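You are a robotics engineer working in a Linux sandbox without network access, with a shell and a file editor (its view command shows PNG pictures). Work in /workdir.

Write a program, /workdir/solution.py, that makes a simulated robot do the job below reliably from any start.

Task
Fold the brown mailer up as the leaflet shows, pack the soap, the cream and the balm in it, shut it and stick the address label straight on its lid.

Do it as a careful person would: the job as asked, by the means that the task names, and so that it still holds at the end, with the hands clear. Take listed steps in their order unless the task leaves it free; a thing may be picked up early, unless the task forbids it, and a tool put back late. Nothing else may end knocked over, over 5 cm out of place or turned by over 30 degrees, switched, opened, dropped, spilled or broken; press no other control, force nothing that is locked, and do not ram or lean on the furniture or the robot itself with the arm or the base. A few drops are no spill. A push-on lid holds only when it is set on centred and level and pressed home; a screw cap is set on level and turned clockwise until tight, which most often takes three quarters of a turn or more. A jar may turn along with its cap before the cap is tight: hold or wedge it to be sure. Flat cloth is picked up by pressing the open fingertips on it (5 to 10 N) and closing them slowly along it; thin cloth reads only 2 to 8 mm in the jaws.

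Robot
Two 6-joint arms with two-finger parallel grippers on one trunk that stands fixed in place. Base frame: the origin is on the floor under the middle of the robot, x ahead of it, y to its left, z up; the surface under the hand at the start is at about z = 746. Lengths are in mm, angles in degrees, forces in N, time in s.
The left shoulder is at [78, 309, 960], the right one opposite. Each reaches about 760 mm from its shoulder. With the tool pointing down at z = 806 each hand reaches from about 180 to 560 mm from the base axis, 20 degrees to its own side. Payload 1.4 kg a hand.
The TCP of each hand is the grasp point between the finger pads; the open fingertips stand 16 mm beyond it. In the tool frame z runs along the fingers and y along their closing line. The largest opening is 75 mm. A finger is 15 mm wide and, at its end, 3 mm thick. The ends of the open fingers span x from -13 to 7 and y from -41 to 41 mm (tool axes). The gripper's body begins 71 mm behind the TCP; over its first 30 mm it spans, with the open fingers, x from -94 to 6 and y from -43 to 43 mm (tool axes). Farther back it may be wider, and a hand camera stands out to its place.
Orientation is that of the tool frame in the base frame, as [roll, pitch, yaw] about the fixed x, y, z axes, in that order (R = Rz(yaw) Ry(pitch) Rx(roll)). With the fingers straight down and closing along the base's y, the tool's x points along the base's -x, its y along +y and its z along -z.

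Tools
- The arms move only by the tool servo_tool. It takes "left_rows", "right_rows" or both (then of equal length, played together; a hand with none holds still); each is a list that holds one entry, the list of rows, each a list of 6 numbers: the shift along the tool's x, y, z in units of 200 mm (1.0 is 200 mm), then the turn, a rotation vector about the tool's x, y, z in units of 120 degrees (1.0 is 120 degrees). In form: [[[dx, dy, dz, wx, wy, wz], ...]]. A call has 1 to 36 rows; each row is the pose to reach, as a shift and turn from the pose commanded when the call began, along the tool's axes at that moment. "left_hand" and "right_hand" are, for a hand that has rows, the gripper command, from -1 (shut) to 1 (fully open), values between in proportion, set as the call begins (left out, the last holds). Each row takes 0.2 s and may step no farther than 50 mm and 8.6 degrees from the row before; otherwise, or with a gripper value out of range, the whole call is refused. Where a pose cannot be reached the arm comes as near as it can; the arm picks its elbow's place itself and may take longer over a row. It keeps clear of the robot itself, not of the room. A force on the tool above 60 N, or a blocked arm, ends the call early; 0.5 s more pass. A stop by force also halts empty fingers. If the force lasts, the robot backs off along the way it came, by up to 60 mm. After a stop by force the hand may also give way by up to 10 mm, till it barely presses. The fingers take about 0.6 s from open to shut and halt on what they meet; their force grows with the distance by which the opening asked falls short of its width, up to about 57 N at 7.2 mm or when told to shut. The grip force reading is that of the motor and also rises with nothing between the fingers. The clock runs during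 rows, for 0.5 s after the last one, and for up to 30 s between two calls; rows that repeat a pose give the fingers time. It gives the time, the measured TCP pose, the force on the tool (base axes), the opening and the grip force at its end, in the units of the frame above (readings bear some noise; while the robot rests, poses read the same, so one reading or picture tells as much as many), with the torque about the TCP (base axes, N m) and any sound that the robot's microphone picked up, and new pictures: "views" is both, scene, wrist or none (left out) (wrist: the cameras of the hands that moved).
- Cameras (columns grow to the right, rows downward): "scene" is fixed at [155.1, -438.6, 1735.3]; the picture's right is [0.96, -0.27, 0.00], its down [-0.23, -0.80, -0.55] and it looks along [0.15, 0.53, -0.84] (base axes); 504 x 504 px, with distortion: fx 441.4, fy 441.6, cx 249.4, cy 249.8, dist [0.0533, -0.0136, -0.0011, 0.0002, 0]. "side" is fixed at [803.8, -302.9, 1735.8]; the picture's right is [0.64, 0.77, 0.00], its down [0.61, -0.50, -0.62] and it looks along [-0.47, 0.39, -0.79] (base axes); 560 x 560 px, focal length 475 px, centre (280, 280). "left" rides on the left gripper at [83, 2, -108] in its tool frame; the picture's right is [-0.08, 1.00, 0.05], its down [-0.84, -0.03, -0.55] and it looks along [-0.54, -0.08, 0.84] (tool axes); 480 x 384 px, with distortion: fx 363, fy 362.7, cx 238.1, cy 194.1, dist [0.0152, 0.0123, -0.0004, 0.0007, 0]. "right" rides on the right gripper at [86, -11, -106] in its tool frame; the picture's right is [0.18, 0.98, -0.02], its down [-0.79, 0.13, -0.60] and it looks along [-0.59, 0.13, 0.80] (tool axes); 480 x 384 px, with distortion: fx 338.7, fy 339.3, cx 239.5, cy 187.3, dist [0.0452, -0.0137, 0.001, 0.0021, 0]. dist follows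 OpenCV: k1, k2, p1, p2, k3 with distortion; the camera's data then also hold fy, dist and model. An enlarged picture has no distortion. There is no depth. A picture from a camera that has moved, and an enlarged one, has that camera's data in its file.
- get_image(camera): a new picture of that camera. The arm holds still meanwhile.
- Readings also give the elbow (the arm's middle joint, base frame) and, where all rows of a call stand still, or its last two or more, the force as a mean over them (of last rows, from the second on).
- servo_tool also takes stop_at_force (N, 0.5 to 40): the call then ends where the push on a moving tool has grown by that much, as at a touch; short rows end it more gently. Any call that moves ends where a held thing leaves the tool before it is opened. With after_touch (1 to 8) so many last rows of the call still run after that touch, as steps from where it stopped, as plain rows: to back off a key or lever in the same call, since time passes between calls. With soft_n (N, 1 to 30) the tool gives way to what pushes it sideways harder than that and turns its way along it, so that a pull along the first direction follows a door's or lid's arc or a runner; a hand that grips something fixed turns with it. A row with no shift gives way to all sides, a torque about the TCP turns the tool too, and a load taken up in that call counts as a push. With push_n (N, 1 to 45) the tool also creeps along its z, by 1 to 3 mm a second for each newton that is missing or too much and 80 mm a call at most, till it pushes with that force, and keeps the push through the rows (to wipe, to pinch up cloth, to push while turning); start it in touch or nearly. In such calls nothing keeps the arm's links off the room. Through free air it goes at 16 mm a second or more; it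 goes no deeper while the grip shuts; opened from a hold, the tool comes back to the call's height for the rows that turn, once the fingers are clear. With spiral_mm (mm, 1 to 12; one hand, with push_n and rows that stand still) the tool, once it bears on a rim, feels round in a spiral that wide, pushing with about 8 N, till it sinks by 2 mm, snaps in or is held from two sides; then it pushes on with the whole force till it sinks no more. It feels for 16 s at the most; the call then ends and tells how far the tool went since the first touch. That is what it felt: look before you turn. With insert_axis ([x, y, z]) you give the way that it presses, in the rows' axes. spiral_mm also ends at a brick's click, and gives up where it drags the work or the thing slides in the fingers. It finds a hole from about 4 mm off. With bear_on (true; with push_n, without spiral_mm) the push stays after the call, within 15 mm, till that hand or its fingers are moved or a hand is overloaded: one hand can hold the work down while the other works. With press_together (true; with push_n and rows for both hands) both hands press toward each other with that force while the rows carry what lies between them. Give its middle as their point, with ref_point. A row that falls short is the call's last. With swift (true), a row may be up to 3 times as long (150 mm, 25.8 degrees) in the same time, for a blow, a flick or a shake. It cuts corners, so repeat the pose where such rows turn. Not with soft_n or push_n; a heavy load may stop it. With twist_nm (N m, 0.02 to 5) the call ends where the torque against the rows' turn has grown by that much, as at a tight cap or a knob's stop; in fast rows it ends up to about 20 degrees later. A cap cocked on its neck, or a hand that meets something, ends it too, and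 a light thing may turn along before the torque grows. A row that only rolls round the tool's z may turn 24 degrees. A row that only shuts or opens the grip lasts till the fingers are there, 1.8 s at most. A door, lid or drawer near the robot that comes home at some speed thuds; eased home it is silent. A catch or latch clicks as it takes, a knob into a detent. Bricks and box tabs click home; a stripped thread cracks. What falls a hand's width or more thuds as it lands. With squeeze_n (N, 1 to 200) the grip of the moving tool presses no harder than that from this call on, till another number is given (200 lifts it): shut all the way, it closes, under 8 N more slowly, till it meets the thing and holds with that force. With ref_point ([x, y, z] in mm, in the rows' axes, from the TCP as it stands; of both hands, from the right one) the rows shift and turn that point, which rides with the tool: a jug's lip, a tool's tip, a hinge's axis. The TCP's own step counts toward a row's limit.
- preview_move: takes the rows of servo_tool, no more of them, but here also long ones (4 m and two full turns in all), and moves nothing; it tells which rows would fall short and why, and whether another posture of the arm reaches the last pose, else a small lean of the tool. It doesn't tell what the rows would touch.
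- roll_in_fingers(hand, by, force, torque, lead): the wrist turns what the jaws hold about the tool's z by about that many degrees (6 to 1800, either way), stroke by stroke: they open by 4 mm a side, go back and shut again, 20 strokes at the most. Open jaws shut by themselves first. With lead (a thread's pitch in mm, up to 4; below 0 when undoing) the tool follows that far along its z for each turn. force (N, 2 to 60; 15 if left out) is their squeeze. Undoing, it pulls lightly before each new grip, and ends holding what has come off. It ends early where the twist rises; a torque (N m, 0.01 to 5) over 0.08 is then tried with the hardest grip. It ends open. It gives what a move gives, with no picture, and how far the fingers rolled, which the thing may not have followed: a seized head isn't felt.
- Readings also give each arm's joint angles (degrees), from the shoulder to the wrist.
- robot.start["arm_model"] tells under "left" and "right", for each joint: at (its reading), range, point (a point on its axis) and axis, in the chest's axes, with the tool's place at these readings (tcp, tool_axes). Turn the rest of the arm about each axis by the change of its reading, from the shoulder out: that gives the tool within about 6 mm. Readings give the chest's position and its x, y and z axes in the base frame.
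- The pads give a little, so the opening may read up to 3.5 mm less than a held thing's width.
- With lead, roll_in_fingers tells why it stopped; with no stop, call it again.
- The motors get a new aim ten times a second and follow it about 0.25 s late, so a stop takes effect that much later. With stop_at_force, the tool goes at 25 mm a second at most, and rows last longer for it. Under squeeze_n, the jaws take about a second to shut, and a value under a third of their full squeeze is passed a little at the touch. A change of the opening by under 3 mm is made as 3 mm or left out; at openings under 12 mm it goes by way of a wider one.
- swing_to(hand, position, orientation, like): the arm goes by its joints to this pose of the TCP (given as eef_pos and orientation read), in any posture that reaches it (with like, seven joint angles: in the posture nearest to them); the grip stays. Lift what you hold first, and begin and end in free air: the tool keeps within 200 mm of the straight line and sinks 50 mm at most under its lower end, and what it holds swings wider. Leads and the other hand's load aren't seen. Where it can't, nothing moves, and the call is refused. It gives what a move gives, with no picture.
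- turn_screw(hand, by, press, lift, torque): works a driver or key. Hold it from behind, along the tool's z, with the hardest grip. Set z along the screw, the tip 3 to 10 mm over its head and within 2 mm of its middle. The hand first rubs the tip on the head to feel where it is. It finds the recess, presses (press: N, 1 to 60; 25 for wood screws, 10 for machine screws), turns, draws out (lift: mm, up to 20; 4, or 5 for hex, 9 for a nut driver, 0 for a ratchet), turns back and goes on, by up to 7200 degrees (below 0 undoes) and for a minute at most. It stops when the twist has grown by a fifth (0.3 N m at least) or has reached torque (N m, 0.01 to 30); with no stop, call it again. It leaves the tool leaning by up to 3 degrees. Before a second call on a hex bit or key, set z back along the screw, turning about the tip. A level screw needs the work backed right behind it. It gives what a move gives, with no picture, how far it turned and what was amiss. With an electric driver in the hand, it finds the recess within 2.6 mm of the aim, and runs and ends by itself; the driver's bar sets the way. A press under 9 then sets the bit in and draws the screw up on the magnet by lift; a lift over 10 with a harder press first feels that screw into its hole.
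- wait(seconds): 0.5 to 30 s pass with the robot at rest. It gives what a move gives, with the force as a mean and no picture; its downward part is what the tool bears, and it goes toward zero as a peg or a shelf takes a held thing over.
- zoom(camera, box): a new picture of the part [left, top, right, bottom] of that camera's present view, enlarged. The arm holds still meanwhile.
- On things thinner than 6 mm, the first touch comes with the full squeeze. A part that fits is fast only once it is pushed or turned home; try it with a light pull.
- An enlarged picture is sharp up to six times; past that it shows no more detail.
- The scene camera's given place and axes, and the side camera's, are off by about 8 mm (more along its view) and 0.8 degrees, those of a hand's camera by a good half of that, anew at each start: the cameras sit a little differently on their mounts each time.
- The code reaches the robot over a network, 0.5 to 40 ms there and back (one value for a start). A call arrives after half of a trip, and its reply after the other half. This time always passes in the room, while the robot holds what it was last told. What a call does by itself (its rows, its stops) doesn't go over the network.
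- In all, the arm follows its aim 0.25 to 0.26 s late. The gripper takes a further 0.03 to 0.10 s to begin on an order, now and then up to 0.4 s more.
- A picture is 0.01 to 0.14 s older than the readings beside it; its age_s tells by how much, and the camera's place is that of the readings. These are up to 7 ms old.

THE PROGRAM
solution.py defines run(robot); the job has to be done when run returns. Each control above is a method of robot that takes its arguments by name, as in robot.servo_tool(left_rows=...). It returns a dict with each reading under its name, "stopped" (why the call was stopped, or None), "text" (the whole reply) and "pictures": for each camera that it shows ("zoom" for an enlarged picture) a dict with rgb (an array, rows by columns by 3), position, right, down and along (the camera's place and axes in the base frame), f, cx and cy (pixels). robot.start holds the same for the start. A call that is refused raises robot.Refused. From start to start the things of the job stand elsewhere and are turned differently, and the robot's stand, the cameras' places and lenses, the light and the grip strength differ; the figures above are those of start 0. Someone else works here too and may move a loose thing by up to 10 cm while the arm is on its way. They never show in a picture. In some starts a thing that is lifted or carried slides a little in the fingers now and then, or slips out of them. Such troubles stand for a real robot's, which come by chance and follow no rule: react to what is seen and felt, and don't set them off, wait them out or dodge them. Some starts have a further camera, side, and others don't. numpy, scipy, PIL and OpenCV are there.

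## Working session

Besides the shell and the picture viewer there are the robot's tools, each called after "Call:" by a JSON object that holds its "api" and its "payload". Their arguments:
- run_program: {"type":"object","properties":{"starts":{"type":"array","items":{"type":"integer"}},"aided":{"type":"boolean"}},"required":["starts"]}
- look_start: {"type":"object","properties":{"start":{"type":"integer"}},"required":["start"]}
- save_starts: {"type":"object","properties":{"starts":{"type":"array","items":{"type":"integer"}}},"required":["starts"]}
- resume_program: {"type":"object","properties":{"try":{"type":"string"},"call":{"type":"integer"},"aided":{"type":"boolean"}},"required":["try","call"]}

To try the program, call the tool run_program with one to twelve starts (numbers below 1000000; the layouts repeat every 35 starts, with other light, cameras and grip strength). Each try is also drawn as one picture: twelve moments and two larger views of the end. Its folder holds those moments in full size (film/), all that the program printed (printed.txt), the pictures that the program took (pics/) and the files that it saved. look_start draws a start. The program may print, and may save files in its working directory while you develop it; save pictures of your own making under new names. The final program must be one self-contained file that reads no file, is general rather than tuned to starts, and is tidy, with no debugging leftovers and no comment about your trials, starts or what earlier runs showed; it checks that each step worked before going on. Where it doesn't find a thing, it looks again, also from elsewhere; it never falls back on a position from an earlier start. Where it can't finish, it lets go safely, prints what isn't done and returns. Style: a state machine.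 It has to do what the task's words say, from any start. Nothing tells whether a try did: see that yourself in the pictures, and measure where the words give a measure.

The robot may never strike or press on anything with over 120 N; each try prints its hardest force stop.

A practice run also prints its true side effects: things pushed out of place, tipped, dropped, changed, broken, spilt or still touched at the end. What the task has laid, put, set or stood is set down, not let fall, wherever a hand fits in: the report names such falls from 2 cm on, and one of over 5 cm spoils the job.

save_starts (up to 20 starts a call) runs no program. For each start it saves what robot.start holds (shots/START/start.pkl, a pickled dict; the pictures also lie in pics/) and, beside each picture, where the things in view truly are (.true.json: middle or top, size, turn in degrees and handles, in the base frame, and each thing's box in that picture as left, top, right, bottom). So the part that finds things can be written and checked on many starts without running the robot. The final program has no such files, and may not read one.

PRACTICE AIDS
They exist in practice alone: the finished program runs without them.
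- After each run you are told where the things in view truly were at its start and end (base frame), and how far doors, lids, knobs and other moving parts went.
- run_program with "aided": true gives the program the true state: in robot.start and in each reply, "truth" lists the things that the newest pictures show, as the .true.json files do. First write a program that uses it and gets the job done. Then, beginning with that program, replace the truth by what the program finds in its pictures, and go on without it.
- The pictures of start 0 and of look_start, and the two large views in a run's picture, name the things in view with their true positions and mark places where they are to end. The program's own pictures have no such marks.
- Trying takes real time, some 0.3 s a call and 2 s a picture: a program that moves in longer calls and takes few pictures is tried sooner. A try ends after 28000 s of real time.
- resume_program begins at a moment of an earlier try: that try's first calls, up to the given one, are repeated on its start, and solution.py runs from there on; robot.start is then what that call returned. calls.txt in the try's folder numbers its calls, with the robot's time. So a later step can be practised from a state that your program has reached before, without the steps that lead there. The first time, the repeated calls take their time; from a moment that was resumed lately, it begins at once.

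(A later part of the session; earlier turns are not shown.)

Call:
{"api": "run_program", "payload": {"starts": [196,197,198,199,200,201,202,203,204,205,206,207], "aided": true}}

```text
start 196: the program ran to its end; ended at 1051 s after 565 calls; force stops 0; side effects: none; picture: runs/089_start196/film.png
truly, at the start (base frame, mm): brown mailer middle [341.0, -44.0, 749.0], turned -73.0 degrees; soap middle [438.0, 287.0, 762.0], turned -42.0 degrees; brown mailer inside top [344.0, -43.0, 751.0], turned -73.0 degrees; cream middle [535.0, 329.0, 762.0], turned 165.0 degrees; balm middle [588.0, 405.0, 762.0], turned -63.0 degrees; address label middle [322.0, -402.0, 823.0], turned -94.0 degrees; brown mailer front wall middle [257.0, -70.0, 749.0], turned to 0.0 degrees (shut 90.0, open 0.0); brown mailer right front ear middle [293.0, -184.0, 749.0], turned to -0.0 degrees (shut 90.0, open 0.0); brown mailer right outer wall middle [378.0, -169.0, 749.0], turned to -0.0 degrees (shut 90.0, open 0.0); brown mailer right wall top middle [389.0, -202.0, 749.0], turned to 0.0 degrees (shut 90.0, open 0.0); brown mailer back wall middle [425.0, -19.0, 749.0], turned to -0.0 degrees (shut 90.0, open 0.0); brown mailer right back ear middle [458.0, -134.0, 749.0], turned to 0.0 degrees (shut 90.0, open 0.0); brown mailer right inner wall middle [398.0, -235.0, 749.0], turned to 0.0 degrees (shut 90.0, open 0.0); brown mailer left front ear middle [223.0, 45.0, 749.0], turned to -0.0 degrees (shut 90.0, open 0.0); brown mailer left outer wall middle [303.0, 80.0, 749.0], turned to -0.0 degrees (shut 90.0, open 0.0); brown mailer left back ear middle [389.0, 95.0, 749.0], turned to 0.0 degrees (shut 90.0, open 0.0)
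truly, at the end (base frame, mm): brown mailer middle [396.0, 18.0, 749.0], turned -91.0 degrees; soap middle [388.0, 14.0, 777.0], turned -91.0 degrees; brown mailer inside top [400.0, 18.0, 751.0], turned -91.0 degrees; cream middle [413.0, 17.0, 759.0], turned 88.0 degrees; balm middle [375.0, 18.0, 760.0], turned -92.0 degrees; address label middle [322.0, -402.0, 823.0], turned -94.0 degrees; brown mailer left wall top middle [398.0, 113.0, 813.0], turned to 79.6 degrees (shut 90.0, open 0.0); label feeder middle [348.0, -404.0, 785.0], turned -94.0 degrees; brown mailer left front ear middle [367.0, 114.0, 780.0], turned to 89.5 degrees (shut 90.0, open 0.0); brown mailer left lid wing middle [399.0, 105.0, 787.0], turned to 89.1 degrees (shut 90.0, open 0.0); brown mailer left inner wall middle [398.0, 109.0, 782.0], turned to 99.6 degrees (shut 90.0, open 0.0); brown mailer left outer wall middle [399.0, 116.0, 781.0], turned to 89.7 degrees (shut 90.0, open 0.0); brown mailer lid middle [397.0, 18.0, 810.0], turned to 91.5 degrees (shut 90.0, open 0.0); brown mailer front wall middle [339.0, 19.0, 780.0], turned to 89.4 degrees (shut 90.0, open 0.0); brown mailer tuck flap middle [342.0, 19.0, 779.0], turned to 88.1 degrees (shut 90.0, open 0.0); brown mailer left back ear middle [429.0, 112.0, 779.0], turned to 89.5 degrees (shut 90.0, open 0.0)
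truly, parts that move: brown mailer front wall turns from 90 (shut) to 0 (open) degrees: 0 at the start, 0 to 150.6 on the way, 89.4 at the end; brown mailer right front ear turns from 90 (shut) to 0 (open) degrees: -0 at the start, -37.1 to 164.4 on the way, 89.5 at the end; brown mailer right outer wall turns from 90 (shut) to 0 (open) degrees: -0 at the start, -0 to 90.6 on the way, 89.6 at the end; brown mailer right wall top turns from 90 (shut) to 0 (open) degrees: 0 at the start, 0 to 98.7 on the way, 81.1 at the end; brown mailer back wall turns from 90 (shut) to 0 (open) degrees: -0 at the start, -0.3 to 150 on the way, 90.9 at the end; brown mailer right back ear turns from 90 (shut) to 0 (open) degrees: 0 at the start, -35.1 to 162.8 on the way, 89.5 at the end; brown mailer right inner wall turns from 90 (shut) to 0 (open) degrees: 0 at the start, -0.3 to 106.5 on the way, 98.2 at the end; brown mailer left front ear turns from 90 (shut) to 0 (open) degrees: -0 at the start, -37.1 to 164 on the way, 89.5 at the end
peel: the label is out of the right hand's reach
peel: the label is out of the right hand's reach
peel: the label is out of the right hand's reach
peel: the label is out of the right hand's reach
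peel: the label is out of the right hand's reach
peel: the label is out of the right hand's reach

start 197: the program ran to its end; ended at 1397 s after 751 calls; force stops 0; side effects: none; picture: runs/089_start197/film.png
truly, at the start (base frame, mm): brown mailer middle [307.0, 145.0, 753.0], turned -85.0 degrees; soap middle [463.0, 547.0, 767.0], turned -66.0 degrees; brown mailer inside top [311.0, 145.0, 755.0], turned -85.0 degrees; cream middle [391.0, 556.0, 766.0], turned -60.0 degrees; balm middle [290.0, 540.0, 766.0], turned 140.0 degrees; address label middle [404.0, -263.0, 827.0], turned -83.0 degrees; brown mailer right front ear middle [230.0, 18.0, 753.0], turned to -0.0 degrees (shut 90.0, open 0.0); brown mailer right outer wall middle [317.0, 15.0, 753.0], turned to -0.0 degrees (shut 90.0, open 0.0); brown mailer right wall top middle [320.0, -19.0, 753.0], turned to 0.0 degrees (shut 90.0, open 0.0); brown mailer right inner wall middle [323.0, -54.0, 753.0], turned to 0.0 degrees (shut 90.0, open 0.0); brown mailer front wall middle [219.0, 138.0, 753.0], turned to -0.0 degrees (shut 90.0, open 0.0); brown mailer right back ear middle [403.0, 32.0, 753.0], turned to 0.0 degrees (shut 90.0, open 0.0); brown mailer back wall middle [395.0, 152.0, 753.0], turned to -0.0 degrees (shut 90.0, open 0.0); order board middle [376.0, 549.0, 755.0], turned -98.0 degrees; brown mailer right lid wing middle [490.0, 49.0, 753.0], turned to 0.0 degrees (shut 90.0, open 0.0); brown mailer left inner wall middle [291.0, 343.0, 753.0], turned to 0.0 degrees (shut 90.0, open 0.0)
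truly, at the end (base frame, mm): brown mailer middle [441.0, -41.0, 753.0], turned -93.0 degrees; soap middle [441.0, -36.0, 782.0], turned 94.0 degrees; brown mailer inside top [445.0, -41.0, 755.0], turned -93.0 degrees; cream middle [469.0, -36.0, 763.0], turned 84.0 degrees; balm middle [420.0, -36.0, 763.0], turned 86.0 degrees; address label middle [404.0, -263.0, 827.0], turned -83.0 degrees; teal t-shirt middle [400.0, -482.0, 789.0], its own corners (two of the hem, then the upper outer ends) [[406.0, -561.0, 753.0], [389.0, -489.0, 753.0], [488.0, -424.0, 753.0], [322.0, -542.0, 753.0]], the middle of its top edge [405.0, -397.0, 757.0], 19% lying open; order board middle [376.0, 549.0, 755.0], turned -98.0 degrees; label feeder middle [430.0, -259.0, 789.0], turned -83.0 degrees; left drawer of the table middle [349.0, 414.0, 657.0], slid to 45.2 (shut 0.0, open 310.0); brown mailer right wall top middle [437.0, -136.0, 816.0], turned to 93.1 degrees (shut 90.0, open 0.0); brown mailer right lid wing middle [434.0, -127.0, 829.0], turned to 90.3 degrees (shut 90.0, open 0.0); brown mailer right front ear middle [406.0, -134.0, 783.0], turned to 90.0 degrees (shut 90.0, open 0.0); brown mailer right outer wall middle [436.0, -139.0, 785.0], turned to 89.6 degrees (shut 90.0, open 0.0); brown mailer right inner wall middle [437.0, -132.0, 785.0], turned to 86.2 degrees (shut 90.0, open 0.0); washcloth middle [604.0, -424.0, 773.0], its own corners [[598.0, -473.0, 755.0], [661.0, -379.0, 755.0], [568.0, -407.0, 791.0], [518.0, -502.0, 754.0]], 28% lying open
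truly, parts that move: brown mailer right front ear turns from 90 (shut) to 0 (open) degrees: -0 at the start, -18.2 to 164.6 on the way, 90 at the end; brown mailer right outer wall turns from 90 (shut) to 0 (open) degrees: -0 at the start, -1.6 to 90.5 on the way, 89.6 at the end; brown mailer right wall top turns from 90 (shut) to 0 (open) degrees: 0 at the start, -0.1 to 98.7 on the way, 93.1 at the end; brown mailer right inner wall turns from 90 (shut) to 0 (open) degrees: 0 at the start, 0 to 110.1 on the way, 86.2 at the end; brown mailer front wall turns from 90 (shut) to 0 (open) degrees: -0 at the start, -0 to 145.9 on the way, 90.7 at the end; brown mailer right back ear turns from 90 (shut) to 0 (open) degrees: 0 at the start, -19 to 161 on the way, 89.8 at the end; brown mailer back wall turns from 90 (shut) to 0 (open) degrees: -0 at the start, -0.3 to 145.9 on the way, 90.9 at the end; brown mailer right lid wing turns from 90 (shut) to 0 (open) degrees: 0 at the start, 0 to 156.3 on the way, 90.3 at the end
roll left: the tabs of the left wall did not click home
Not done: the step 'lid' and all that follows it

start 198: the program ran to its end; ended at 1114 s after 564 calls; force stops 0; side effects: none; picture: runs/089_start198/film.png
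truly, at the start (base frame, mm): brown mailer middle [469.0, 108.0, 751.0], turned -85.0 degrees; soap middle [581.0, 460.0, 764.0], turned -132.0 degrees; brown mailer inside top [473.0, 109.0, 752.0], turned -85.0 degrees; cream middle [521.0, 486.0, 765.0], turned -133.0 degrees; balm middle [430.0, 503.0, 764.0], turned 114.0 degrees; address label middle [487.0, -316.0, 824.0], turned -119.0 degrees; brown mailer right front ear middle [393.0, -18.0, 751.0], turned to -0.0 degrees (shut 90.0, open 0.0); brown mailer front wall middle [382.0, 101.0, 751.0], turned to 0.0 degrees (shut 90.0, open 0.0); brown mailer right outer wall middle [480.0, -21.0, 751.0], turned to -0.0 degrees (shut 90.0, open 0.0); brown mailer right wall top middle [483.0, -56.0, 751.0], turned to 0.0 degrees (shut 90.0, open 0.0); brown mailer right inner wall middle [486.0, -90.0, 751.0], turned to 0.0 degrees (shut 90.0, open 0.0); brown mailer left front ear middle [373.0, 221.0, 751.0], turned to -0.0 degrees (shut 90.0, open 0.0); brown mailer right back ear middle [566.0, -4.0, 751.0], turned to 0.0 degrees (shut 90.0, open 0.0); brown mailer back wall middle [557.0, 116.0, 751.0], turned to -0.0 degrees (shut 90.0, open 0.0); order board middle [499.0, 491.0, 752.0], turned -110.0 degrees; brown mailer left outer wall middle [459.0, 238.0, 751.0], turned to -0.0 degrees (shut 90.0, open 0.0)
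truly, at the end (base frame, mm): brown mailer middle [395.0, 17.0, 751.0], turned -91.0 degrees; soap middle [389.0, 17.0, 779.0], turned 90.0 degrees; brown mailer inside top [399.0, 17.0, 752.0], turned -91.0 degrees; cream middle [412.0, 18.0, 762.0], turned 90.0 degrees; balm middle [373.0, 19.0, 761.0], turned 91.0 degrees; address label middle [397.0, 16.0, 813.0], turned -91.0 degrees; teal t-shirt middle [494.0, -522.0, 786.0], its own corners (two of the hem, then the upper outer ends) [[500.0, -601.0, 751.0], [483.0, -529.0, 751.0], [582.0, -465.0, 750.0], [416.0, -583.0, 750.0]], the middle of its top edge [499.0, -437.0, 754.0], 19% lying open; label feeder middle [509.0, -329.0, 787.0], turned -119.0 degrees; order board middle [499.0, 491.0, 752.0], turned -110.0 degrees; brown mailer left wall top middle [396.0, 113.0, 814.0], turned to 77.8 degrees (shut 90.0, open 0.0); left drawer of the table middle [455.0, 375.0, 654.0], slid to 30.7 (shut 0.0, open 310.0); brown mailer left front ear middle [364.0, 113.0, 781.0], turned to 89.5 degrees (shut 90.0, open 0.0); brown mailer left outer wall middle [396.0, 116.0, 782.0], turned to 89.7 degrees (shut 90.0, open 0.0); brown mailer left inner wall middle [396.0, 109.0, 784.0], turned to 101.4 degrees (shut 90.0, open 0.0); brown mailer left lid wing middle [397.0, 105.0, 788.0], turned to 89.4 degrees (shut 90.0, open 0.0); brown mailer right wall top middle [393.0, -78.0, 814.0], turned to 78.2 degrees (shut 90.0, open 0.0)
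truly, parts that move: brown mailer right front ear turns from 90 (shut) to 0 (open) degrees: -0 at the start, -38.1 to 166 on the way, 89.5 at the end; brown mailer front wall turns from 90 (shut) to 0 (open) degrees: 0 at the start, 0 to 150.9 on the way, 89.4 at the end; brown mailer right outer wall turns from 90 (shut) to 0 (open) degrees: -0 at the start, -0 to 90.6 on the way, 89.7 at the end; brown mailer right wall top turns from 90 (shut) to 0 (open) degrees: 0 at the start, 0 to 98.5 on the way, 78.2 at the end; brown mailer right inner wall turns from 90 (shut) to 0 (open) degrees: 0 at the start, -0.1 to 111.8 on the way, 101 at the end; brown mailer left front ear turns from 90 (shut) to 0 (open) degrees: -0 at the start, -38.1 to 163.5 on the way, 89.5 at the end; brown mailer right back ear turns from 90 (shut) to 0 (open) degrees: 0 at the start, -52.6 to 162.5 on the way, 89.5 at the end; brown mailer back wall turns from 90 (shut) to 0 (open) degrees: -0 at the start, -0.3 to 154.8 on the way, 91 at the end
The mailer is packed, shut and labelled.

start 199: the program did not end by itself; ended at 823 s after 440 calls; force stops 0; side effects: order left side is still touched; order left inner is still touched; picture: runs/089_start199/film.png
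truly, at the start (base frame, mm): brown mailer middle [356.0, -119.0, 743.0], turned -46.0 degrees; soap middle [374.0, 442.0, 756.0], turned -84.0 degrees; brown mailer inside top [359.0, -116.0, 744.0], turned -46.0 degrees; cream middle [379.0, 361.0, 757.0], turned -174.0 degrees; balm middle [352.0, 305.0, 756.0], turned -15.0 degrees; address label middle [350.0, -440.0, 816.0], turned -94.0 degrees; brown mailer front wall middle [294.0, -180.0, 743.0], turned to 0.0 degrees (shut 90.0, open 0.0); brown mailer left front ear middle [211.0, -94.0, 743.0], turned to -0.0 degrees (shut 90.0, open 0.0); brown mailer left outer wall middle [266.0, -26.0, 743.0], turned to -0.0 degrees (shut 90.0, open 0.0); brown mailer back wall middle [420.0, -57.0, 743.0], turned to -0.0 degrees (shut 90.0, open 0.0); brown mailer left wall top middle [241.0, -1.0, 743.0], turned to 0.0 degrees (shut 90.0, open 0.0); brown mailer left back ear middle [335.0, 28.0, 743.0], turned to 0.0 degrees (shut 90.0, open 0.0); order board middle [366.0, 381.0, 744.0], turned 0.0 degrees; brown mailer right front ear middle [378.0, -265.0, 743.0], turned to -0.0 degrees (shut 90.0, open 0.0); brown mailer right outer wall middle [447.0, -212.0, 743.0], turned to -0.0 degrees (shut 90.0, open 0.0); brown mailer left inner wall middle [217.0, 24.0, 743.0], turned to 0.0 degrees (shut 90.0, open 0.0)
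truly, at the end (base frame, mm): brown mailer middle [401.0, -2.0, 743.0], turned -91.0 degrees; soap middle [395.0, 2.0, 772.0], turned 89.0 degrees; brown mailer inside top [405.0, -2.0, 744.0], turned -91.0 degrees; cream middle [420.0, -2.0, 754.0], turned 87.0 degrees; balm middle [380.0, -2.0, 753.0], turned -91.0 degrees; address label middle [350.0, -440.0, 816.0], turned -94.0 degrees; brown mailer left front ear middle [371.0, 94.0, 773.0], turned to 89.5 degrees (shut 90.0, open 0.0); brown mailer left wall top middle [403.0, 93.0, 806.0], turned to 81.4 degrees (shut 90.0, open 0.0); brown mailer left inner wall middle [403.0, 90.0, 776.0], turned to 99.0 degrees (shut 90.0, open 0.0); brown mailer left outer wall middle [403.0, 97.0, 775.0], turned to 89.7 degrees (shut 90.0, open 0.0); brown mailer left back ear middle [434.0, 93.0, 773.0], turned to 89.5 degrees (shut 90.0, open 0.0); brown mailer left lid wing middle [434.0, 85.0, 860.0], turned to 88.2 degrees (shut 90.0, open 0.0); brown mailer front wall middle [344.0, -1.0, 774.0], turned to 89.6 degrees (shut 90.0, open 0.0); brown mailer back wall middle [457.0, -3.0, 774.0], turned to 90.5 degrees (shut 90.0, open 0.0); brown mailer lid middle [455.0, -3.0, 861.0], turned to 1.0 degrees (shut 90.0, open 0.0); brown mailer right lid wing middle [434.0, -103.0, 861.0], turned to 55.3 degrees (shut 90.0, open 0.0)
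truly, parts that move: brown mailer front wall turns from 90 (shut) to 0 (open) degrees: 0 at the start, 0 to 139.9 on the way, 89.6 at the end; brown mailer left front ear turns from 90 (shut) to 0 (open) degrees: -0 at the start, -6.9 to 166.2 on the way, 89.5 at the end; brown mailer left outer wall turns from 90 (shut) to 0 (open) degrees: -0 at the start, -0 to 90.6 on the way, 89.7 at the end; brown mailer back wall turns from 90 (shut) to 0 (open) degrees: -0 at the start, -0.3 to 145.9 on the way, 90.5 at the end; brown mailer left wall top turns from 90 (shut) to 0 (open) degrees: 0 at the start, 0 to 98.5 on the way, 81.4 at the end; brown mailer left back ear turns from 90 (shut) to 0 (open) degrees: 0 at the start, -18.9 to 170.8 on the way, 89.5 at the end; brown mailer right front ear turns from 90 (shut) to 0 (open) degrees: -0 at the start, -7 to 165.5 on the way, 89.6 at the end; brown mailer right outer wall turns from 90 (shut) to 0 (open) degrees: -0 at the start, -0 to 90.6 on the way, 89.6 at the end

start 200: the program ran to its end; ended at 1021 s after 554 calls; force stops 0; side effects: none; picture: runs/089_start200/film.png
truly, at the start (base frame, mm): brown mailer middle [366.0, 105.0, 761.0], turned -78.0 degrees; soap middle [369.0, 621.0, 775.0], turned -95.0 degrees; brown mailer inside top [370.0, 106.0, 763.0], turned -78.0 degrees; cream middle [355.0, 535.0, 776.0], turned 166.0 degrees; balm middle [380.0, 452.0, 775.0], turned 118.0 degrees; address label middle [403.0, -281.0, 835.0], turned -72.0 degrees; brown mailer left inner wall middle [325.0, 300.0, 761.0], turned to 0.0 degrees (shut 90.0, open 0.0); label feeder middle [428.0, -273.0, 797.0], turned -72.0 degrees; brown mailer left wall top middle [332.0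, 267.0, 761.0], turned to 0.0 degrees (shut 90.0, open 0.0); teal t-shirt middle [384.0, -490.0, 797.0], its own corners (two of the hem, then the upper outer ends) [[387.0, -569.0, 762.0], [372.0, -497.0, 761.0], [474.0, -436.0, 761.0], [304.0, -548.0, 761.0]], the middle of its top edge [392.0, -406.0, 765.0], 19% lying open; brown mailer left outer wall middle [339.0, 232.0, 761.0], turned to -0.0 degrees (shut 90.0, open 0.0); brown mailer left front ear middle [257.0, 205.0, 761.0], turned to -0.0 degrees (shut 90.0, open 0.0); brown mailer left back ear middle [426.0, 241.0, 761.0], turned to 0.0 degrees (shut 90.0, open 0.0); order board middle [376.0, 524.0, 763.0], turned -6.0 degrees; brown mailer left lid wing middle [514.0, 249.0, 761.0], turned to 0.0 degrees (shut 90.0, open 0.0); brown mailer front wall middle [280.0, 87.0, 761.0], turned to 0.0 degrees (shut 90.0, open 0.0)
truly, at the end (base frame, mm): brown mailer middle [375.0, 10.0, 761.0], turned -85.0 degrees; soap middle [378.0, 9.0, 790.0], turned 97.0 degrees; brown mailer inside top [379.0, 11.0, 763.0], turned -85.0 degrees; cream middle [401.0, 11.0, 772.0], turned 91.0 degrees; balm middle [357.0, 12.0, 771.0], turned 96.0 degrees; address label middle [403.0, -281.0, 835.0], turned -72.0 degrees; teal t-shirt middle [384.0, -490.0, 797.0], its own corners (two of the hem, then the upper outer ends) [[387.0, -569.0, 762.0], [372.0, -497.0, 761.0], [474.0, -436.0, 761.0], [304.0, -548.0, 761.0]], the middle of its top edge [392.0, -406.0, 765.0], 19% lying open; order board middle [376.0, 524.0, 763.0], turned -6.0 degrees; label feeder middle [428.0, -273.0, 797.0], turned -72.0 degrees; left drawer of the table middle [413.0, 409.0, 665.0], slid to 0.0 (shut 0.0, open 310.0); brown mailer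 left lid wing middle [393.0, 102.0, 876.0], turned to 83.1 degrees (shut 90.0, open 0.0); brown mailer left wall top middle [366.0, 105.0, 825.0], turned to 81.7 degrees (shut 90.0, open 0.0); brown mailer left front ear middle [334.0, 102.0, 792.0], turned to 89.5 degrees (shut 90.0, open 0.0); brown mailer left outer wall middle [366.0, 108.0, 793.0], turned to 89.6 degrees (shut 90.0, open 0.0); brown mailer left inner wall middle [366.0, 101.0, 794.0], turned to 97.5 degrees (shut 90.0, open 0.0); brown mailer left back ear middle [397.0, 108.0, 792.0], turned to 89.5 degrees (shut 90.0, open 0.0)
truly, parts that move: brown mailer left inner wall turns from 90 (shut) to 0 (open) degrees: 0 at the start, 0 to 105.7 on the way, 97.5 at the end; brown mailer left wall top turns from 90 (shut) to 0 (open) degrees: 0 at the start, 0 to 98.6 on the way, 81.7 at the end; brown mailer left outer wall turns from 90 (shut) to 0 (open) degrees: -0 at the start, -0 to 90.6 on the way, 89.6 at the end; brown mailer left front ear turns from 90 (shut) to 0 (open) degrees: -0 at the start, -18.3 to 163.7 on the way, 89.5 at the end; brown mailer left back ear turns from 90 (shut) to 0 (open) degrees: 0 at the start, -40.3 to 162.7 on the way, 89.5 at the end; brown mailer left lid wing turns from 90 (shut) to 0 (open) degrees: 0 at the start, 0 to 156.5 on the way, 83.1 at the end; brown mailer front wall turns from 90 (shut) to 0 (open) degrees: 0 at the start, 0 to 151 on the way, 89.6 at the end; brown mailer right inner wall turns from 90 (shut) to 0 (open) degrees: 0 at the start, 0 to 107.5 on the way, 99.8 at the end
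face: a move of the right hand ended early
lid: the tuck has not curled
lid: the left hand has no room for its move
lid: the left hand has no room for its move
lid: the left hand has no room for its move
lid: the left hand has no room for its move

start 201: the program ran to its end; ended at 1470 s after 716 calls; force stops 1, the hardest at 73 N; side effects: order flap is still touched; picture: runs/089_start201/film.png
truly, at the start (base frame, mm): brown mailer middle [393.0, 29.0, 744.0], turned -81.0 degrees; soap middle [544.0, 525.0, 757.0], turned -110.0 degrees; brown mailer inside top [397.0, 30.0, 745.0], turned -81.0 degrees; cream middle [483.0, 458.0, 757.0], turned -48.0 degrees; balm middle [401.0, 429.0, 756.0], turned 111.0 degrees; address label middle [399.0, -298.0, 817.0], turned -86.0 degrees; brown mailer front wall middle [306.0, 15.0, 744.0], turned to 0.0 degrees (shut 90.0, open 0.0); brown mailer right front ear middle [327.0, -103.0, 744.0], turned to -0.0 degrees (shut 90.0, open 0.0); brown mailer left inner wall middle [361.0, 226.0, 744.0], turned to 0.0 degrees (shut 90.0, open 0.0); brown mailer left front ear middle [288.0, 134.0, 744.0], turned to -0.0 degrees (shut 90.0, open 0.0); brown mailer left wall top middle [367.0, 192.0, 744.0], turned to 0.0 degrees (shut 90.0, open 0.0); brown mailer right outer wall middle [414.0, -99.0, 744.0], turned to -0.0 degrees (shut 90.0, open 0.0); brown mailer left outer wall middle [372.0, 158.0, 744.0], turned to -0.0 degrees (shut 90.0, open 0.0); brown mailer right wall top middle [419.0, -133.0, 744.0], turned to 0.0 degrees (shut 90.0, open 0.0); order board middle [486.0, 464.0, 745.0], turned -57.0 degrees; brown mailer back wall middle [480.0, 43.0, 744.0], turned to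 -0.0 degrees (shut 90.0, open 0.0)
truly, at the end (base frame, mm): brown mailer middle [301.0, -448.0, 792.0], turned 142.0 degrees; soap middle [244.0, -422.0, 768.0], turned -119.0 degrees; brown mailer inside top [298.0, -451.0, 793.0], turned 142.0 degrees; cream middle [280.0, -486.0, 793.0], turned 142.0 degrees; balm middle [286.0, -459.0, 795.0], turned -38.0 degrees; address label middle [440.0, -185.0, 817.0], turned -124.0 degrees; brown mailer tuck flap middle [234.0, -413.0, 934.0], turned to -36.1 degrees (shut 90.0, open 0.0); brown mailer lid middle [242.0, -457.0, 869.0], turned to 53.2 degrees (shut 90.0, open 0.0); brown mailer left lid wing middle [319.0, -492.0, 898.0], turned to 92.5 degrees (shut 90.0, open 0.0); brown mailer right lid wing middle [201.0, -401.0, 820.0], turned to 102.8 degrees (shut 90.0, open 0.0); brown mailer front wall middle [309.0, -400.0, 835.0], turned to 90.2 degrees (shut 90.0, open 0.0); brown mailer left wall top middle [332.0, -499.0, 890.0], turned to 81.3 degrees (shut 90.0, open 0.0); brown mailer right wall top middle [199.0, -395.0, 801.0], turned to 84.9 degrees (shut 90.0, open 0.0); brown mailer left front ear middle [365.0, -473.0, 871.0], turned to 89.5 degrees (shut 90.0, open 0.0); brown mailer left inner wall middle [346.0, -497.0, 862.0], turned to 97.9 degrees (shut 90.0, open 0.0); brown mailer left outer wall middle [352.0, -501.0, 865.0], turned to 89.6 degrees (shut 90.0, open 0.0)
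truly, parts that move: brown mailer front wall turns from 90 (shut) to 0 (open) degrees: 0 at the start, 0 to 149.1 on the way, 90.2 at the end; brown mailer right front ear turns from 90 (shut) to 0 (open) degrees: -0 at the start, -30.1 to 166.6 on the way, 89.6 at the end; brown mailer left inner wall turns from 90 (shut) to 0 (open) degrees: 0 at the start, 0 to 107.8 on the way, 97.9 at the end; brown mailer left front ear turns from 90 (shut) to 0 (open) degrees: -0 at the start, -30.1 to 163.8 on the way, 89.5 at the end; brown mailer left wall top turns from 90 (shut) to 0 (open) degrees: 0 at the start, 0 to 89.5 on the way, 81.3 at the end; brown mailer right outer wall turns from 90 (shut) to 0 (open) degrees: -0 at the start, -0 to 90.5 on the way, 89.6 at the end; brown mailer left outer wall turns from 90 (shut) to 0 (open) degrees: -0 at the start, -0 to 90.6 on the way, 89.6 at the end; brown mailer right wall top turns from 90 (shut) to 0 (open) degrees: 0 at the start, 0 to 98.9 on the way, 84.9 at the end
pick cream: the cream has been moved
lid: the mailer cannot be made out
lid: the mailer cannot be made out
lid: the mailer cannot be made out
lid: the mailer cannot be made out
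lid: the mailer cannot be made out

start 202: the program ran to its end; ended at 994 s after 534 calls; force stops 0; side effects: order flap is still touched; order left side is still touched; order left inner is still touched; picture: runs/089_start202/film.png
truly, at the start (base frame, mm): brown mailer middle [423.0, -87.0, 748.0], turned -86.0 degrees; soap middle [331.0, 353.0, 761.0], turned 37.0 degrees; brown mailer inside top [427.0, -87.0, 749.0], turned -86.0 degrees; cream middle [439.0, 334.0, 761.0], turned -46.0 degrees; balm middle [511.0, 340.0, 761.0], turned 161.0 degrees; address label middle [427.0, -403.0, 821.0], turned -107.0 degrees; brown mailer front wall middle [336.0, -94.0, 748.0], turned to 0.0 degrees (shut 90.0, open 0.0); brown mailer left front ear middle [328.0, 26.0, 748.0], turned to -0.0 degrees (shut 90.0, open 0.0); brown mailer right front ear middle [346.0, -213.0, 748.0], turned to -0.0 degrees (shut 90.0, open 0.0); brown mailer left outer wall middle [413.0, 42.0, 748.0], turned to -0.0 degrees (shut 90.0, open 0.0); brown mailer right outer wall middle [433.0, -217.0, 748.0], turned to -0.0 degrees (shut 90.0, open 0.0); brown mailer left wall top middle [411.0, 77.0, 748.0], turned to 0.0 degrees (shut 90.0, open 0.0); brown mailer back wall middle [511.0, -81.0, 748.0], turned to -0.0 degrees (shut 90.0, open 0.0); brown mailer right wall top middle [435.0, -252.0, 748.0], turned to 0.0 degrees (shut 90.0, open 0.0); brown mailer left inner wall middle [408.0, 111.0, 748.0], turned to 0.0 degrees (shut 90.0, open 0.0); brown mailer left back ear middle [501.0, 39.0, 748.0], turned to 0.0 degrees (shut 90.0, open 0.0)
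truly, at the end (base frame, mm): brown mailer middle [384.0, 32.0, 748.0], turned -84.0 degrees; soap middle [378.0, 31.0, 776.0], turned -85.0 degrees; brown mailer inside top [388.0, 32.0, 749.0], turned -84.0 degrees; cream middle [402.0, 34.0, 758.0], turned -85.0 degrees; balm middle [363.0, 31.0, 758.0], turned 95.0 degrees; address label middle [427.0, -403.0, 821.0], turned -107.0 degrees; brown mailer left front ear middle [343.0, 123.0, 778.0], turned to 90.0 degrees (shut 90.0, open 0.0); brown mailer left wall top middle [374.0, 126.0, 811.0], turned to 79.7 degrees (shut 90.0, open 0.0); brown mailer left inner wall middle [374.0, 123.0, 781.0], turned to 100.6 degrees (shut 90.0, open 0.0); brown mailer left outer wall middle [374.0, 130.0, 779.0], turned to 90.4 degrees (shut 90.0, open 0.0); brown mailer left back ear middle [406.0, 130.0, 778.0], turned to 90.0 degrees (shut 90.0, open 0.0); brown mailer left lid wing middle [410.0, 125.0, 867.0], turned to 82.2 degrees (shut 90.0, open 0.0); brown mailer tuck flap middle [444.0, 38.0, 948.0], turned to -0.8 degrees (shut 90.0, open 0.0); brown mailer front wall middle [327.0, 26.0, 779.0], turned to 89.6 degrees (shut 90.0, open 0.0); brown mailer right lid wing middle [427.0, -52.0, 867.0], turned to 86.9 degrees (shut 90.0, open 0.0); brown mailer back wall middle [440.0, 38.0, 779.0], turned to 89.5 degrees (shut 90.0, open 0.0)
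truly, parts that move: brown mailer front wall turns from 90 (shut) to 0 (open) degrees: 0 at the start, 0 to 153.7 on the way, 89.6 at the end; brown mailer left front ear turns from 90 (shut) to 0 (open) degrees: -0 at the start, -49 to 165.2 on the way, 90 at the end; brown mailer right front ear turns from 90 (shut) to 0 (open) degrees: -0 at the start, -49 to 160.2 on the way, 89.5 at the end; brown mailer left outer wall turns from 90 (shut) to 0 (open) degrees: -0 at the start, -0 to 90.6 on the way, 90.4 at the end; brown mailer right outer wall turns from 90 (shut) to 0 (open) degrees: -0 at the start, -0 to 90.5 on the way, 89.6 at the end; brown mailer left wall top turns from 90 (shut) to 0 (open) degrees: 0 at the start, 0 to 98.7 on the way, 79.7 at the end; brown mailer back wall turns from 90 (shut) to 0 (open) degrees: -0 at the start, -0.3 to 149.2 on the way, 89.5 at the end; brown mailer right wall top turns from 90 (shut) to 0 (open) degrees: 0 at the start, 0 to 99 on the way, 81.2 at the end
roll left: the left hand has no room for its move
face: a move of the right hand ended early
tuck: the tuck is not in the fingers
tuck: the tuck is not in the fingers
tuck: the tuck is not in the fingers
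tuck: the tuck is not in the fingers

start 203: the program did not end by itself; ended at 895 s after 494 calls; force stops 0; side effects: order left side is still touched; order left inner is still touched; picture: runs/089_start203/film.png
truly, at the start (base frame, mm): brown mailer middle [464.0, 63.0, 748.0], turned -107.0 degrees; soap middle [465.0, 480.0, 761.0], turned -60.0 degrees; brown mailer inside top [468.0, 62.0, 749.0], turned -107.0 degrees; cream middle [482.0, 564.0, 761.0], turned 116.0 degrees; balm middle [537.0, 580.0, 760.0], turned 93.0 degrees; address label middle [467.0, -269.0, 821.0], turned -47.0 degrees; teal t-shirt middle [431.0, -494.0, 783.0], its own corners (two of the hem, then the upper outer ends) [[434.0, -573.0, 748.0], [420.0, -500.0, 747.0], [522.0, -440.0, 747.0], [351.0, -551.0, 747.0]], the middle of its top edge [440.0, -409.0, 751.0], 19% lying open; label feeder middle [486.0, -252.0, 784.0], turned -47.0 degrees; brown mailer right inner wall middle [405.0, -127.0, 748.0], turned to 0.0 degrees (shut 90.0, open 0.0); brown mailer right wall top middle [415.0, -95.0, 748.0], turned to 0.0 degrees (shut 90.0, open 0.0); right drawer of the table middle [461.0, -195.0, 651.0], slid to 32.1 (shut 0.0, open 310.0); washcloth middle [638.0, -445.0, 768.0], its own corners [[629.0, -493.0, 749.0], [696.0, -402.0, 749.0], [602.0, -426.0, 785.0], [548.0, -519.0, 749.0]], 28% lying open; brown mailer right outer wall middle [425.0, -61.0, 748.0], turned to -0.0 degrees (shut 90.0, open 0.0); brown mailer right front ear middle [346.0, -26.0, 748.0], turned to -0.0 degrees (shut 90.0, open 0.0); order board middle [500.0, 546.0, 749.0], turned 143.0 degrees; brown mailer right back ear middle [511.0, -77.0, 748.0],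 turned to 0.0 degrees (shut 90.0, open 0.0)
truly, at the end (base frame, mm): brown mailer middle [403.0, 39.0, 748.0], turned -91.0 degrees; soap middle [398.0, 42.0, 776.0], turned -91.0 degrees; brown mailer inside top [407.0, 39.0, 749.0], turned -91.0 degrees; cream middle [426.0, 41.0, 759.0], turned 90.0 degrees; balm middle [384.0, 39.0, 758.0], turned -91.0 degrees; address label middle [467.0, -269.0, 821.0], turned -47.0 degrees; brown mailer left front ear middle [373.0, 135.0, 778.0], turned to 89.5 degrees (shut 90.0, open 0.0); brown mailer left wall top middle [404.0, 134.0, 811.0], turned to 81.0 degrees (shut 90.0, open 0.0); brown mailer left inner wall middle [404.0, 131.0, 781.0], turned to 99.4 degrees (shut 90.0, open 0.0); brown mailer left outer wall middle [405.0, 138.0, 779.0], turned to 89.7 degrees (shut 90.0, open 0.0); brown mailer left back ear middle [436.0, 134.0, 778.0], turned to 89.5 degrees (shut 90.0, open 0.0); brown mailer left lid wing middle [439.0, 125.0, 867.0], turned to 91.4 degrees (shut 90.0, open 0.0); brown mailer front wall middle [347.0, 40.0, 779.0], turned to 89.5 degrees (shut 90.0, open 0.0); brown mailer back wall middle [460.0, 39.0, 779.0], turned to 89.9 degrees (shut 90.0, open 0.0); brown mailer lid middle [461.0, 39.0, 866.0], turned to -1.4 degrees (shut 90.0, open 0.0); brown mailer right lid wing middle [441.0, -61.0, 867.0], turned to 55.8 degrees (shut 90.0, open 0.0)
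truly, parts that move: brown mailer right inner wall turns from 90 (shut) to 0 (open) degrees: 0 at the start, 0 to 104.5 on the way, 96.7 at the end; brown mailer right wall top turns from 90 (shut) to 0 (open) degrees: 0 at the start, -0.3 to 98.7 on the way, 82.5 at the end; right drawer of the table slides from 0 (shut) to 310 (open) mm: 32.1 at the start, 32.1 to 32.1 on the way, 32.1 at the end; brown mailer right outer wall turns from 90 (shut) to 0 (open) degrees: -0 at the start, -0 to 90.6 on the way, 89.6 at the end; brown mailer right front ear turns from 90 (shut) to 0 (open) degrees: -0 at the start, -27.8 to 162.2 on the way, 89.5 at the end; brown mailer right back ear turns from 90 (shut) to 0 (open) degrees: 0 at the start, -41.4 to 171 on the way, 89.5 at the end; brown mailer left front ear turns from 90 (shut) to 0 (open) degrees: -0 at the start, -27.8 to 164.8 on the way, 89.5 at the end; left drawer of the table slides from 0 (shut) to 310 (open) mm: 0 at the start, 0 to 0 on the way, 0 at the end
survey: the right hand's camera does not make out the blank

start 204: the program ran to its end; ended at 1174 s after 596 calls; force stops 0; side effects: none; picture: runs/089_start204/film.png
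truly, at the start (base frame, mm): brown mailer middle [416.0, -151.0, 749.0], turned -99.0 degrees; soap middle [464.0, 347.0, 761.0], turned -112.0 degrees; brown mailer inside top [420.0, -151.0, 750.0], turned -99.0 degrees; cream middle [554.0, 354.0, 762.0], turned -59.0 degrees; balm middle [616.0, 303.0, 762.0], turned -102.0 degrees; address label middle [403.0, -496.0, 823.0], turned -93.0 degrees; label feeder middle [429.0, -498.0, 785.0], turned -93.0 degrees; brown mailer right inner wall middle [387.0, -348.0, 749.0], turned to 0.0 degrees (shut 90.0, open 0.0); brown mailer right wall top middle [392.0, -314.0, 749.0], turned to 0.0 degrees (shut 90.0, open 0.0); brown mailer right front ear middle [313.0, -257.0, 749.0], turned to -0.0 degrees (shut 90.0, open 0.0); teal t-shirt middle [344.0, -689.0, 784.0], its own corners (two of the hem, then the upper outer ends) [[342.0, -768.0, 749.0], [332.0, -695.0, 749.0], [438.0, -641.0, 748.0], [260.0, -741.0, 748.0]], the middle of its top edge [358.0, -605.0, 752.0], 19% lying open; brown mailer right outer wall middle [397.0, -279.0, 749.0], turned to -0.0 degrees (shut 90.0, open 0.0); brown mailer right back ear middle [484.0, -282.0, 749.0], turned to 0.0 degrees (shut 90.0, open 0.0); order board middle [554.0, 338.0, 750.0], turned 71.0 degrees; brown mailer front wall middle [330.0, -138.0, 749.0], turned to 0.0 degrees (shut 90.0, open 0.0); washcloth middle [553.0, -653.0, 769.0], its own corners [[542.0, -700.0, 750.0], [614.0, -613.0, 750.0], [519.0, -631.0, 787.0], [459.0, -721.0, 750.0]], 28% lying open
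truly, at the end (base frame, mm): brown mailer middle [402.0, 42.0, 749.0], turned -93.0 degrees; soap middle [399.0, 43.0, 777.0], turned 90.0 degrees; brown mailer inside top [406.0, 41.0, 750.0], turned -93.0 degrees; cream middle [420.0, 41.0, 760.0], turned -93.0 degrees; balm middle [381.0, 44.0, 759.0], turned 89.0 degrees; address label middle [403.0, 41.0, 812.0], turned -92.0 degrees; label feeder middle [429.0, -498.0, 785.0], turned -93.0 degrees; teal t-shirt middle [344.0, -689.0, 784.0], its own corners (two of the hem, then the upper outer ends) [[342.0, -768.0, 749.0], [332.0, -695.0, 749.0], [438.0, -641.0, 748.0], [260.0, -741.0, 748.0]], the middle of its top edge [358.0, -605.0, 752.0], 19% lying open; brown mailer left wall top middle [407.0, 137.0, 813.0], turned to 80.5 degrees (shut 90.0, open 0.0); brown mailer left front ear middle [375.0, 138.0, 779.0], turned to 89.5 degrees (shut 90.0, open 0.0); brown mailer left outer wall middle [407.0, 140.0, 781.0], turned to 89.6 degrees (shut 90.0, open 0.0); brown mailer left inner wall middle [406.0, 133.0, 782.0], turned to 98.7 degrees (shut 90.0, open 0.0); brown mailer left lid wing middle [407.0, 129.0, 786.0], turned to 90.0 degrees (shut 90.0, open 0.0); order board middle [555.0, 338.0, 750.0], turned 71.0 degrees; brown mailer left back ear middle [437.0, 135.0, 779.0], turned to 89.5 degrees (shut 90.0, open 0.0); brown mailer right wall top middle [398.0, -53.0, 812.0], turned to 81.0 degrees (shut 90.0, open 0.0)
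truly, parts that move: brown mailer right inner wall turns from 90 (shut) to 0 (open) degrees: 0 at the start, -0.1 to 104.4 on the way, 98.3 at the end; brown mailer right wall top turns from 90 (shut) to 0 (open) degrees: 0 at the start, 0 to 98.9 on the way, 81 at the end; brown mailer right front ear turns from 90 (shut) to 0 (open) degrees: -0 at the start, -26.9 to 165.1 on the way, 89.8 at the end; brown mailer right outer wall turns from 90 (shut) to 0 (open) degrees: -0 at the start, -0 to 90.6 on the way, 89.6 at the end; brown mailer right back ear turns from 90 (shut) to 0 (open) degrees: 0 at the start, -28.4 to 166.5 on the way, 89.7 at the end; brown mailer front wall turns from 90 (shut) to 0 (open) degrees: 0 at the start, 0 to 147.8 on the way, 89.3 at the end; brown mailer right lid wing turns from 90 (shut) to 0 (open) degrees: 0 at the start, 0 to 156.2 on the way, 90.7 at the end; brown mailer back wall turns from 90 (shut) to 0 (open) degrees: -0 at the start, -0.3 to 148.4 on the way, 91 at the end
The mailer is packed, shut and labelled.

start 205: the program did not end by itself; ended at 927 s after 482 calls; force stops 0; side effects: order flap is still touched; picture: runs/089_start205/film.png
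truly, at the start (base frame, mm): brown mailer middle [391.0, 29.0, 759.0], turned -111.0 degrees; soap middle [406.0, 527.0, 773.0], turned 41.0 degrees; brown mailer inside top [394.0, 28.0, 761.0], turned -111.0 degrees; cream middle [422.0, 445.0, 773.0], turned -158.0 degrees; balm middle [428.0, 369.0, 772.0], turned 110.0 degrees; address label middle [385.0, -327.0, 833.0], turned -105.0 degrees; label feeder middle [410.0, -334.0, 795.0], turned -105.0 degrees; teal t-shirt middle [334.0, -530.0, 795.0], its own corners (two of the hem, then the upper outer ends) [[328.0, -609.0, 759.0], [322.0, -535.0, 759.0], [430.0, -486.0, 759.0], [248.0, -578.0, 759.0]], the middle of its top edge [352.0, -447.0, 762.0], 19% lying open; brown mailer right inner wall middle [320.0, -157.0, 759.0], turned to 0.0 degrees (shut 90.0, open 0.0); brown mailer right wall top middle [333.0, -125.0, 759.0], turned to 0.0 degrees (shut 90.0, open 0.0); washcloth middle [545.0, -504.0, 779.0], its own corners [[531.0, -551.0, 760.0], [607.0, -468.0, 760.0], [511.0, -481.0, 797.0], [447.0, -568.0, 760.0]], 28% lying open; order board middle [410.0, 437.0, 761.0], turned 5.0 degrees; brown mailer right outer wall middle [345.0, -92.0, 759.0], turned to -0.0 degrees (shut 90.0, open 0.0); right drawer of the table middle [428.0, -239.0, 663.0], slid to 0.0 (shut 0.0, open 310.0); brown mailer right back ear middle [429.0, -114.0, 759.0], turned to 0.0 degrees (shut 90.0, open 0.0); brown mailer right lid wing middle [515.0, -136.0, 759.0], turned to 0.0 degrees (shut 90.0, open 0.0)
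truly, at the end (base frame, mm): brown mailer middle [255.0, -234.0, 848.0], turned 147.0 degrees; soap middle [265.0, -293.0, 816.0], turned 147.0 degrees; brown mailer inside top [252.0, -237.0, 847.0], turned 147.0 degrees; cream middle [249.0, -274.0, 811.0], turned -33.0 degrees; balm middle [282.0, -273.0, 812.0], turned -33.0 degrees; address label middle [396.0, -331.0, 854.0], turned -105.0 degrees; brown mailer tuck flap middle [227.0, -406.0, 941.0], turned to 41.9 degrees (shut 90.0, open 0.0); brown mailer lid middle [213.0, -352.0, 887.0], turned to -0.2 degrees (shut 90.0, open 0.0); brown mailer right lid wing middle [173.0, -306.0, 952.0], turned to 91.4 degrees (shut 90.0, open 0.0); brown mailer left lid wing middle [290.0, -382.0, 846.0], turned to 85.7 degrees (shut 90.0, open 0.0); brown mailer right wall top middle [192.0, -244.0, 943.0], turned to 81.1 degrees (shut 90.0, open 0.0); brown mailer left wall top middle [319.0, -327.0, 828.0], turned to 83.0 degrees (shut 90.0, open 0.0); brown mailer back wall middle [213.0, -282.0, 836.0], turned to 89.7 degrees (shut 90.0, open 0.0); brown mailer front wall middle [297.0, -237.0, 897.0], turned to 89.5 degrees (shut 90.0, open 0.0); brown mailer right inner wall middle [194.0, -221.0, 923.0], turned to 98.2 degrees (shut 90.0, open 0.0); brown mailer left inner wall middle [316.0, -300.0, 812.0], turned to 96.6 degrees (shut 90.0, open 0.0)
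truly, parts that move: brown mailer right inner wall turns from 90 (shut) to 0 (open) degrees: 0 at the start, -0.1 to 109.5 on the way, 98.2 at the end; brown mailer right wall top turns from 90 (shut) to 0 (open) degrees: 0 at the start, 0 to 98.9 on the way, 81.1 at the end; brown mailer right outer wall turns from 90 (shut) to 0 (open) degrees: -0 at the start, -0 to 90.6 on the way, 89.6 at the end; right drawer of the table slides from 0 (shut) to 310 (open) mm: 0 at the start, 0 to 0 on the way, 0 at the end; brown mailer right back ear turns from 90 (shut) to 0 (open) degrees: 0 at the start, -26.9 to 163.7 on the way, 89.7 at the end; brown mailer right lid wing turns from 90 (shut) to 0 (open) degrees: 0 at the start, -0.1 to 157.5 on the way, 91.4 at the end; brown mailer left front ear turns from 90 (shut) to 0 (open) degrees: -0 at the start, -8.4 to 163.7 on the way, 89.5 at the end; brown mailer left inner wall turns from 90 (shut) to 0 (open) degrees: 0 at the start, 0 to 105.4 on the way, 96.6 at the end
lid: the tuck has not curled

start 206: the program ran to its end; ended at 1219 s after 642 calls; force stops 1, the hardest at 60 N; side effects: order balm broken; picture: runs/089_start206/film.png
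truly, at the start (base frame, mm): brown mailer middle [376.0, -38.0, 746.0], turned -91.0 degrees; soap middle [579.0, 367.0, 759.0], turned -118.0 degrees; brown mailer inside top [380.0, -38.0, 747.0], turned -91.0 degrees; cream middle [484.0, 358.0, 760.0], turned 49.0 degrees; balm middle [420.0, 368.0, 759.0], turned -140.0 degrees; address label middle [374.0, -398.0, 819.0], turned -81.0 degrees; brown mailer front wall middle [289.0, -37.0, 746.0], turned to 0.0 degrees (shut 90.0, open 0.0); brown mailer right front ear middle [288.0, -157.0, 746.0], turned to -0.0 degrees (shut 90.0, open 0.0); brown mailer right outer wall middle [375.0, -168.0, 746.0], turned to -0.0 degrees (shut 90.0, open 0.0); brown mailer left front ear middle [291.0, 83.0, 746.0], turned to -0.0 degrees (shut 90.0, open 0.0); brown mailer right wall top middle [374.0, -203.0, 746.0], turned to 0.0 degrees (shut 90.0, open 0.0); brown mailer right inner wall middle [374.0, -237.0, 746.0], turned to 0.0 degrees (shut 90.0, open 0.0); brown mailer back wall middle [465.0, -39.0, 746.0], turned to -0.0 degrees (shut 90.0, open 0.0); brown mailer left outer wall middle [378.0, 92.0, 746.0], turned to -0.0 degrees (shut 90.0, open 0.0); brown mailer right back ear middle [462.0, -159.0, 746.0], turned to 0.0 degrees (shut 90.0, open 0.0); brown mailer left wall top middle [378.0, 127.0, 746.0], turned to 0.0 degrees (shut 90.0, open 0.0)
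truly, at the end (base frame, mm): brown mailer middle [381.0, -5.0, 746.0], turned -63.0 degrees; soap middle [379.0, -7.0, 776.0], turned 119.0 degrees; brown mailer inside top [385.0, -3.0, 747.0], turned -63.0 degrees; cream middle [399.0, 1.0, 757.0], turned -64.0 degrees; balm middle [363.0, -17.0, 757.0], turned 117.0 degrees; address label middle [382.0, -3.0, 809.0], turned -62.0 degrees; label feeder middle [399.0, -394.0, 782.0], turned -81.0 degrees; teal t-shirt middle [297.0, -599.0, 781.0], its own corners (two of the hem, then the upper outer ends) [[291.0, -678.0, 746.0], [284.0, -605.0, 746.0], [393.0, -556.0, 745.0], [210.0, -647.0, 745.0]], the middle of its top edge [315.0, -516.0, 749.0], 19% lying open; order board middle [484.0, 379.0, 747.0], turned -88.0 degrees; washcloth middle [508.0, -575.0, 766.0], its own corners [[493.0, -622.0, 747.0], [571.0, -539.0, 747.0], [474.0, -552.0, 784.0], [410.0, -638.0, 747.0]], 28% lying open; brown mailer left wall top middle [338.0, 79.0, 809.0], turned to 79.5 degrees (shut 90.0, open 0.0); brown mailer right front ear middle [397.0, -104.0, 776.0], turned to 89.5 degrees (shut 90.0, open 0.0); brown mailer left back ear middle [365.0, 94.0, 775.0], turned to 89.5 degrees (shut 90.0, open 0.0); brown mailer left outer wall middle [336.0, 82.0, 778.0], turned to 89.7 degrees (shut 90.0, open 0.0); brown mailer right wall top middle [425.0, -90.0, 809.0], turned to 80.9 degrees (shut 90.0, open 0.0); brown mailer left inner wall middle [339.0, 76.0, 779.0], turned to 99.8 degrees (shut 90.0, open 0.0)
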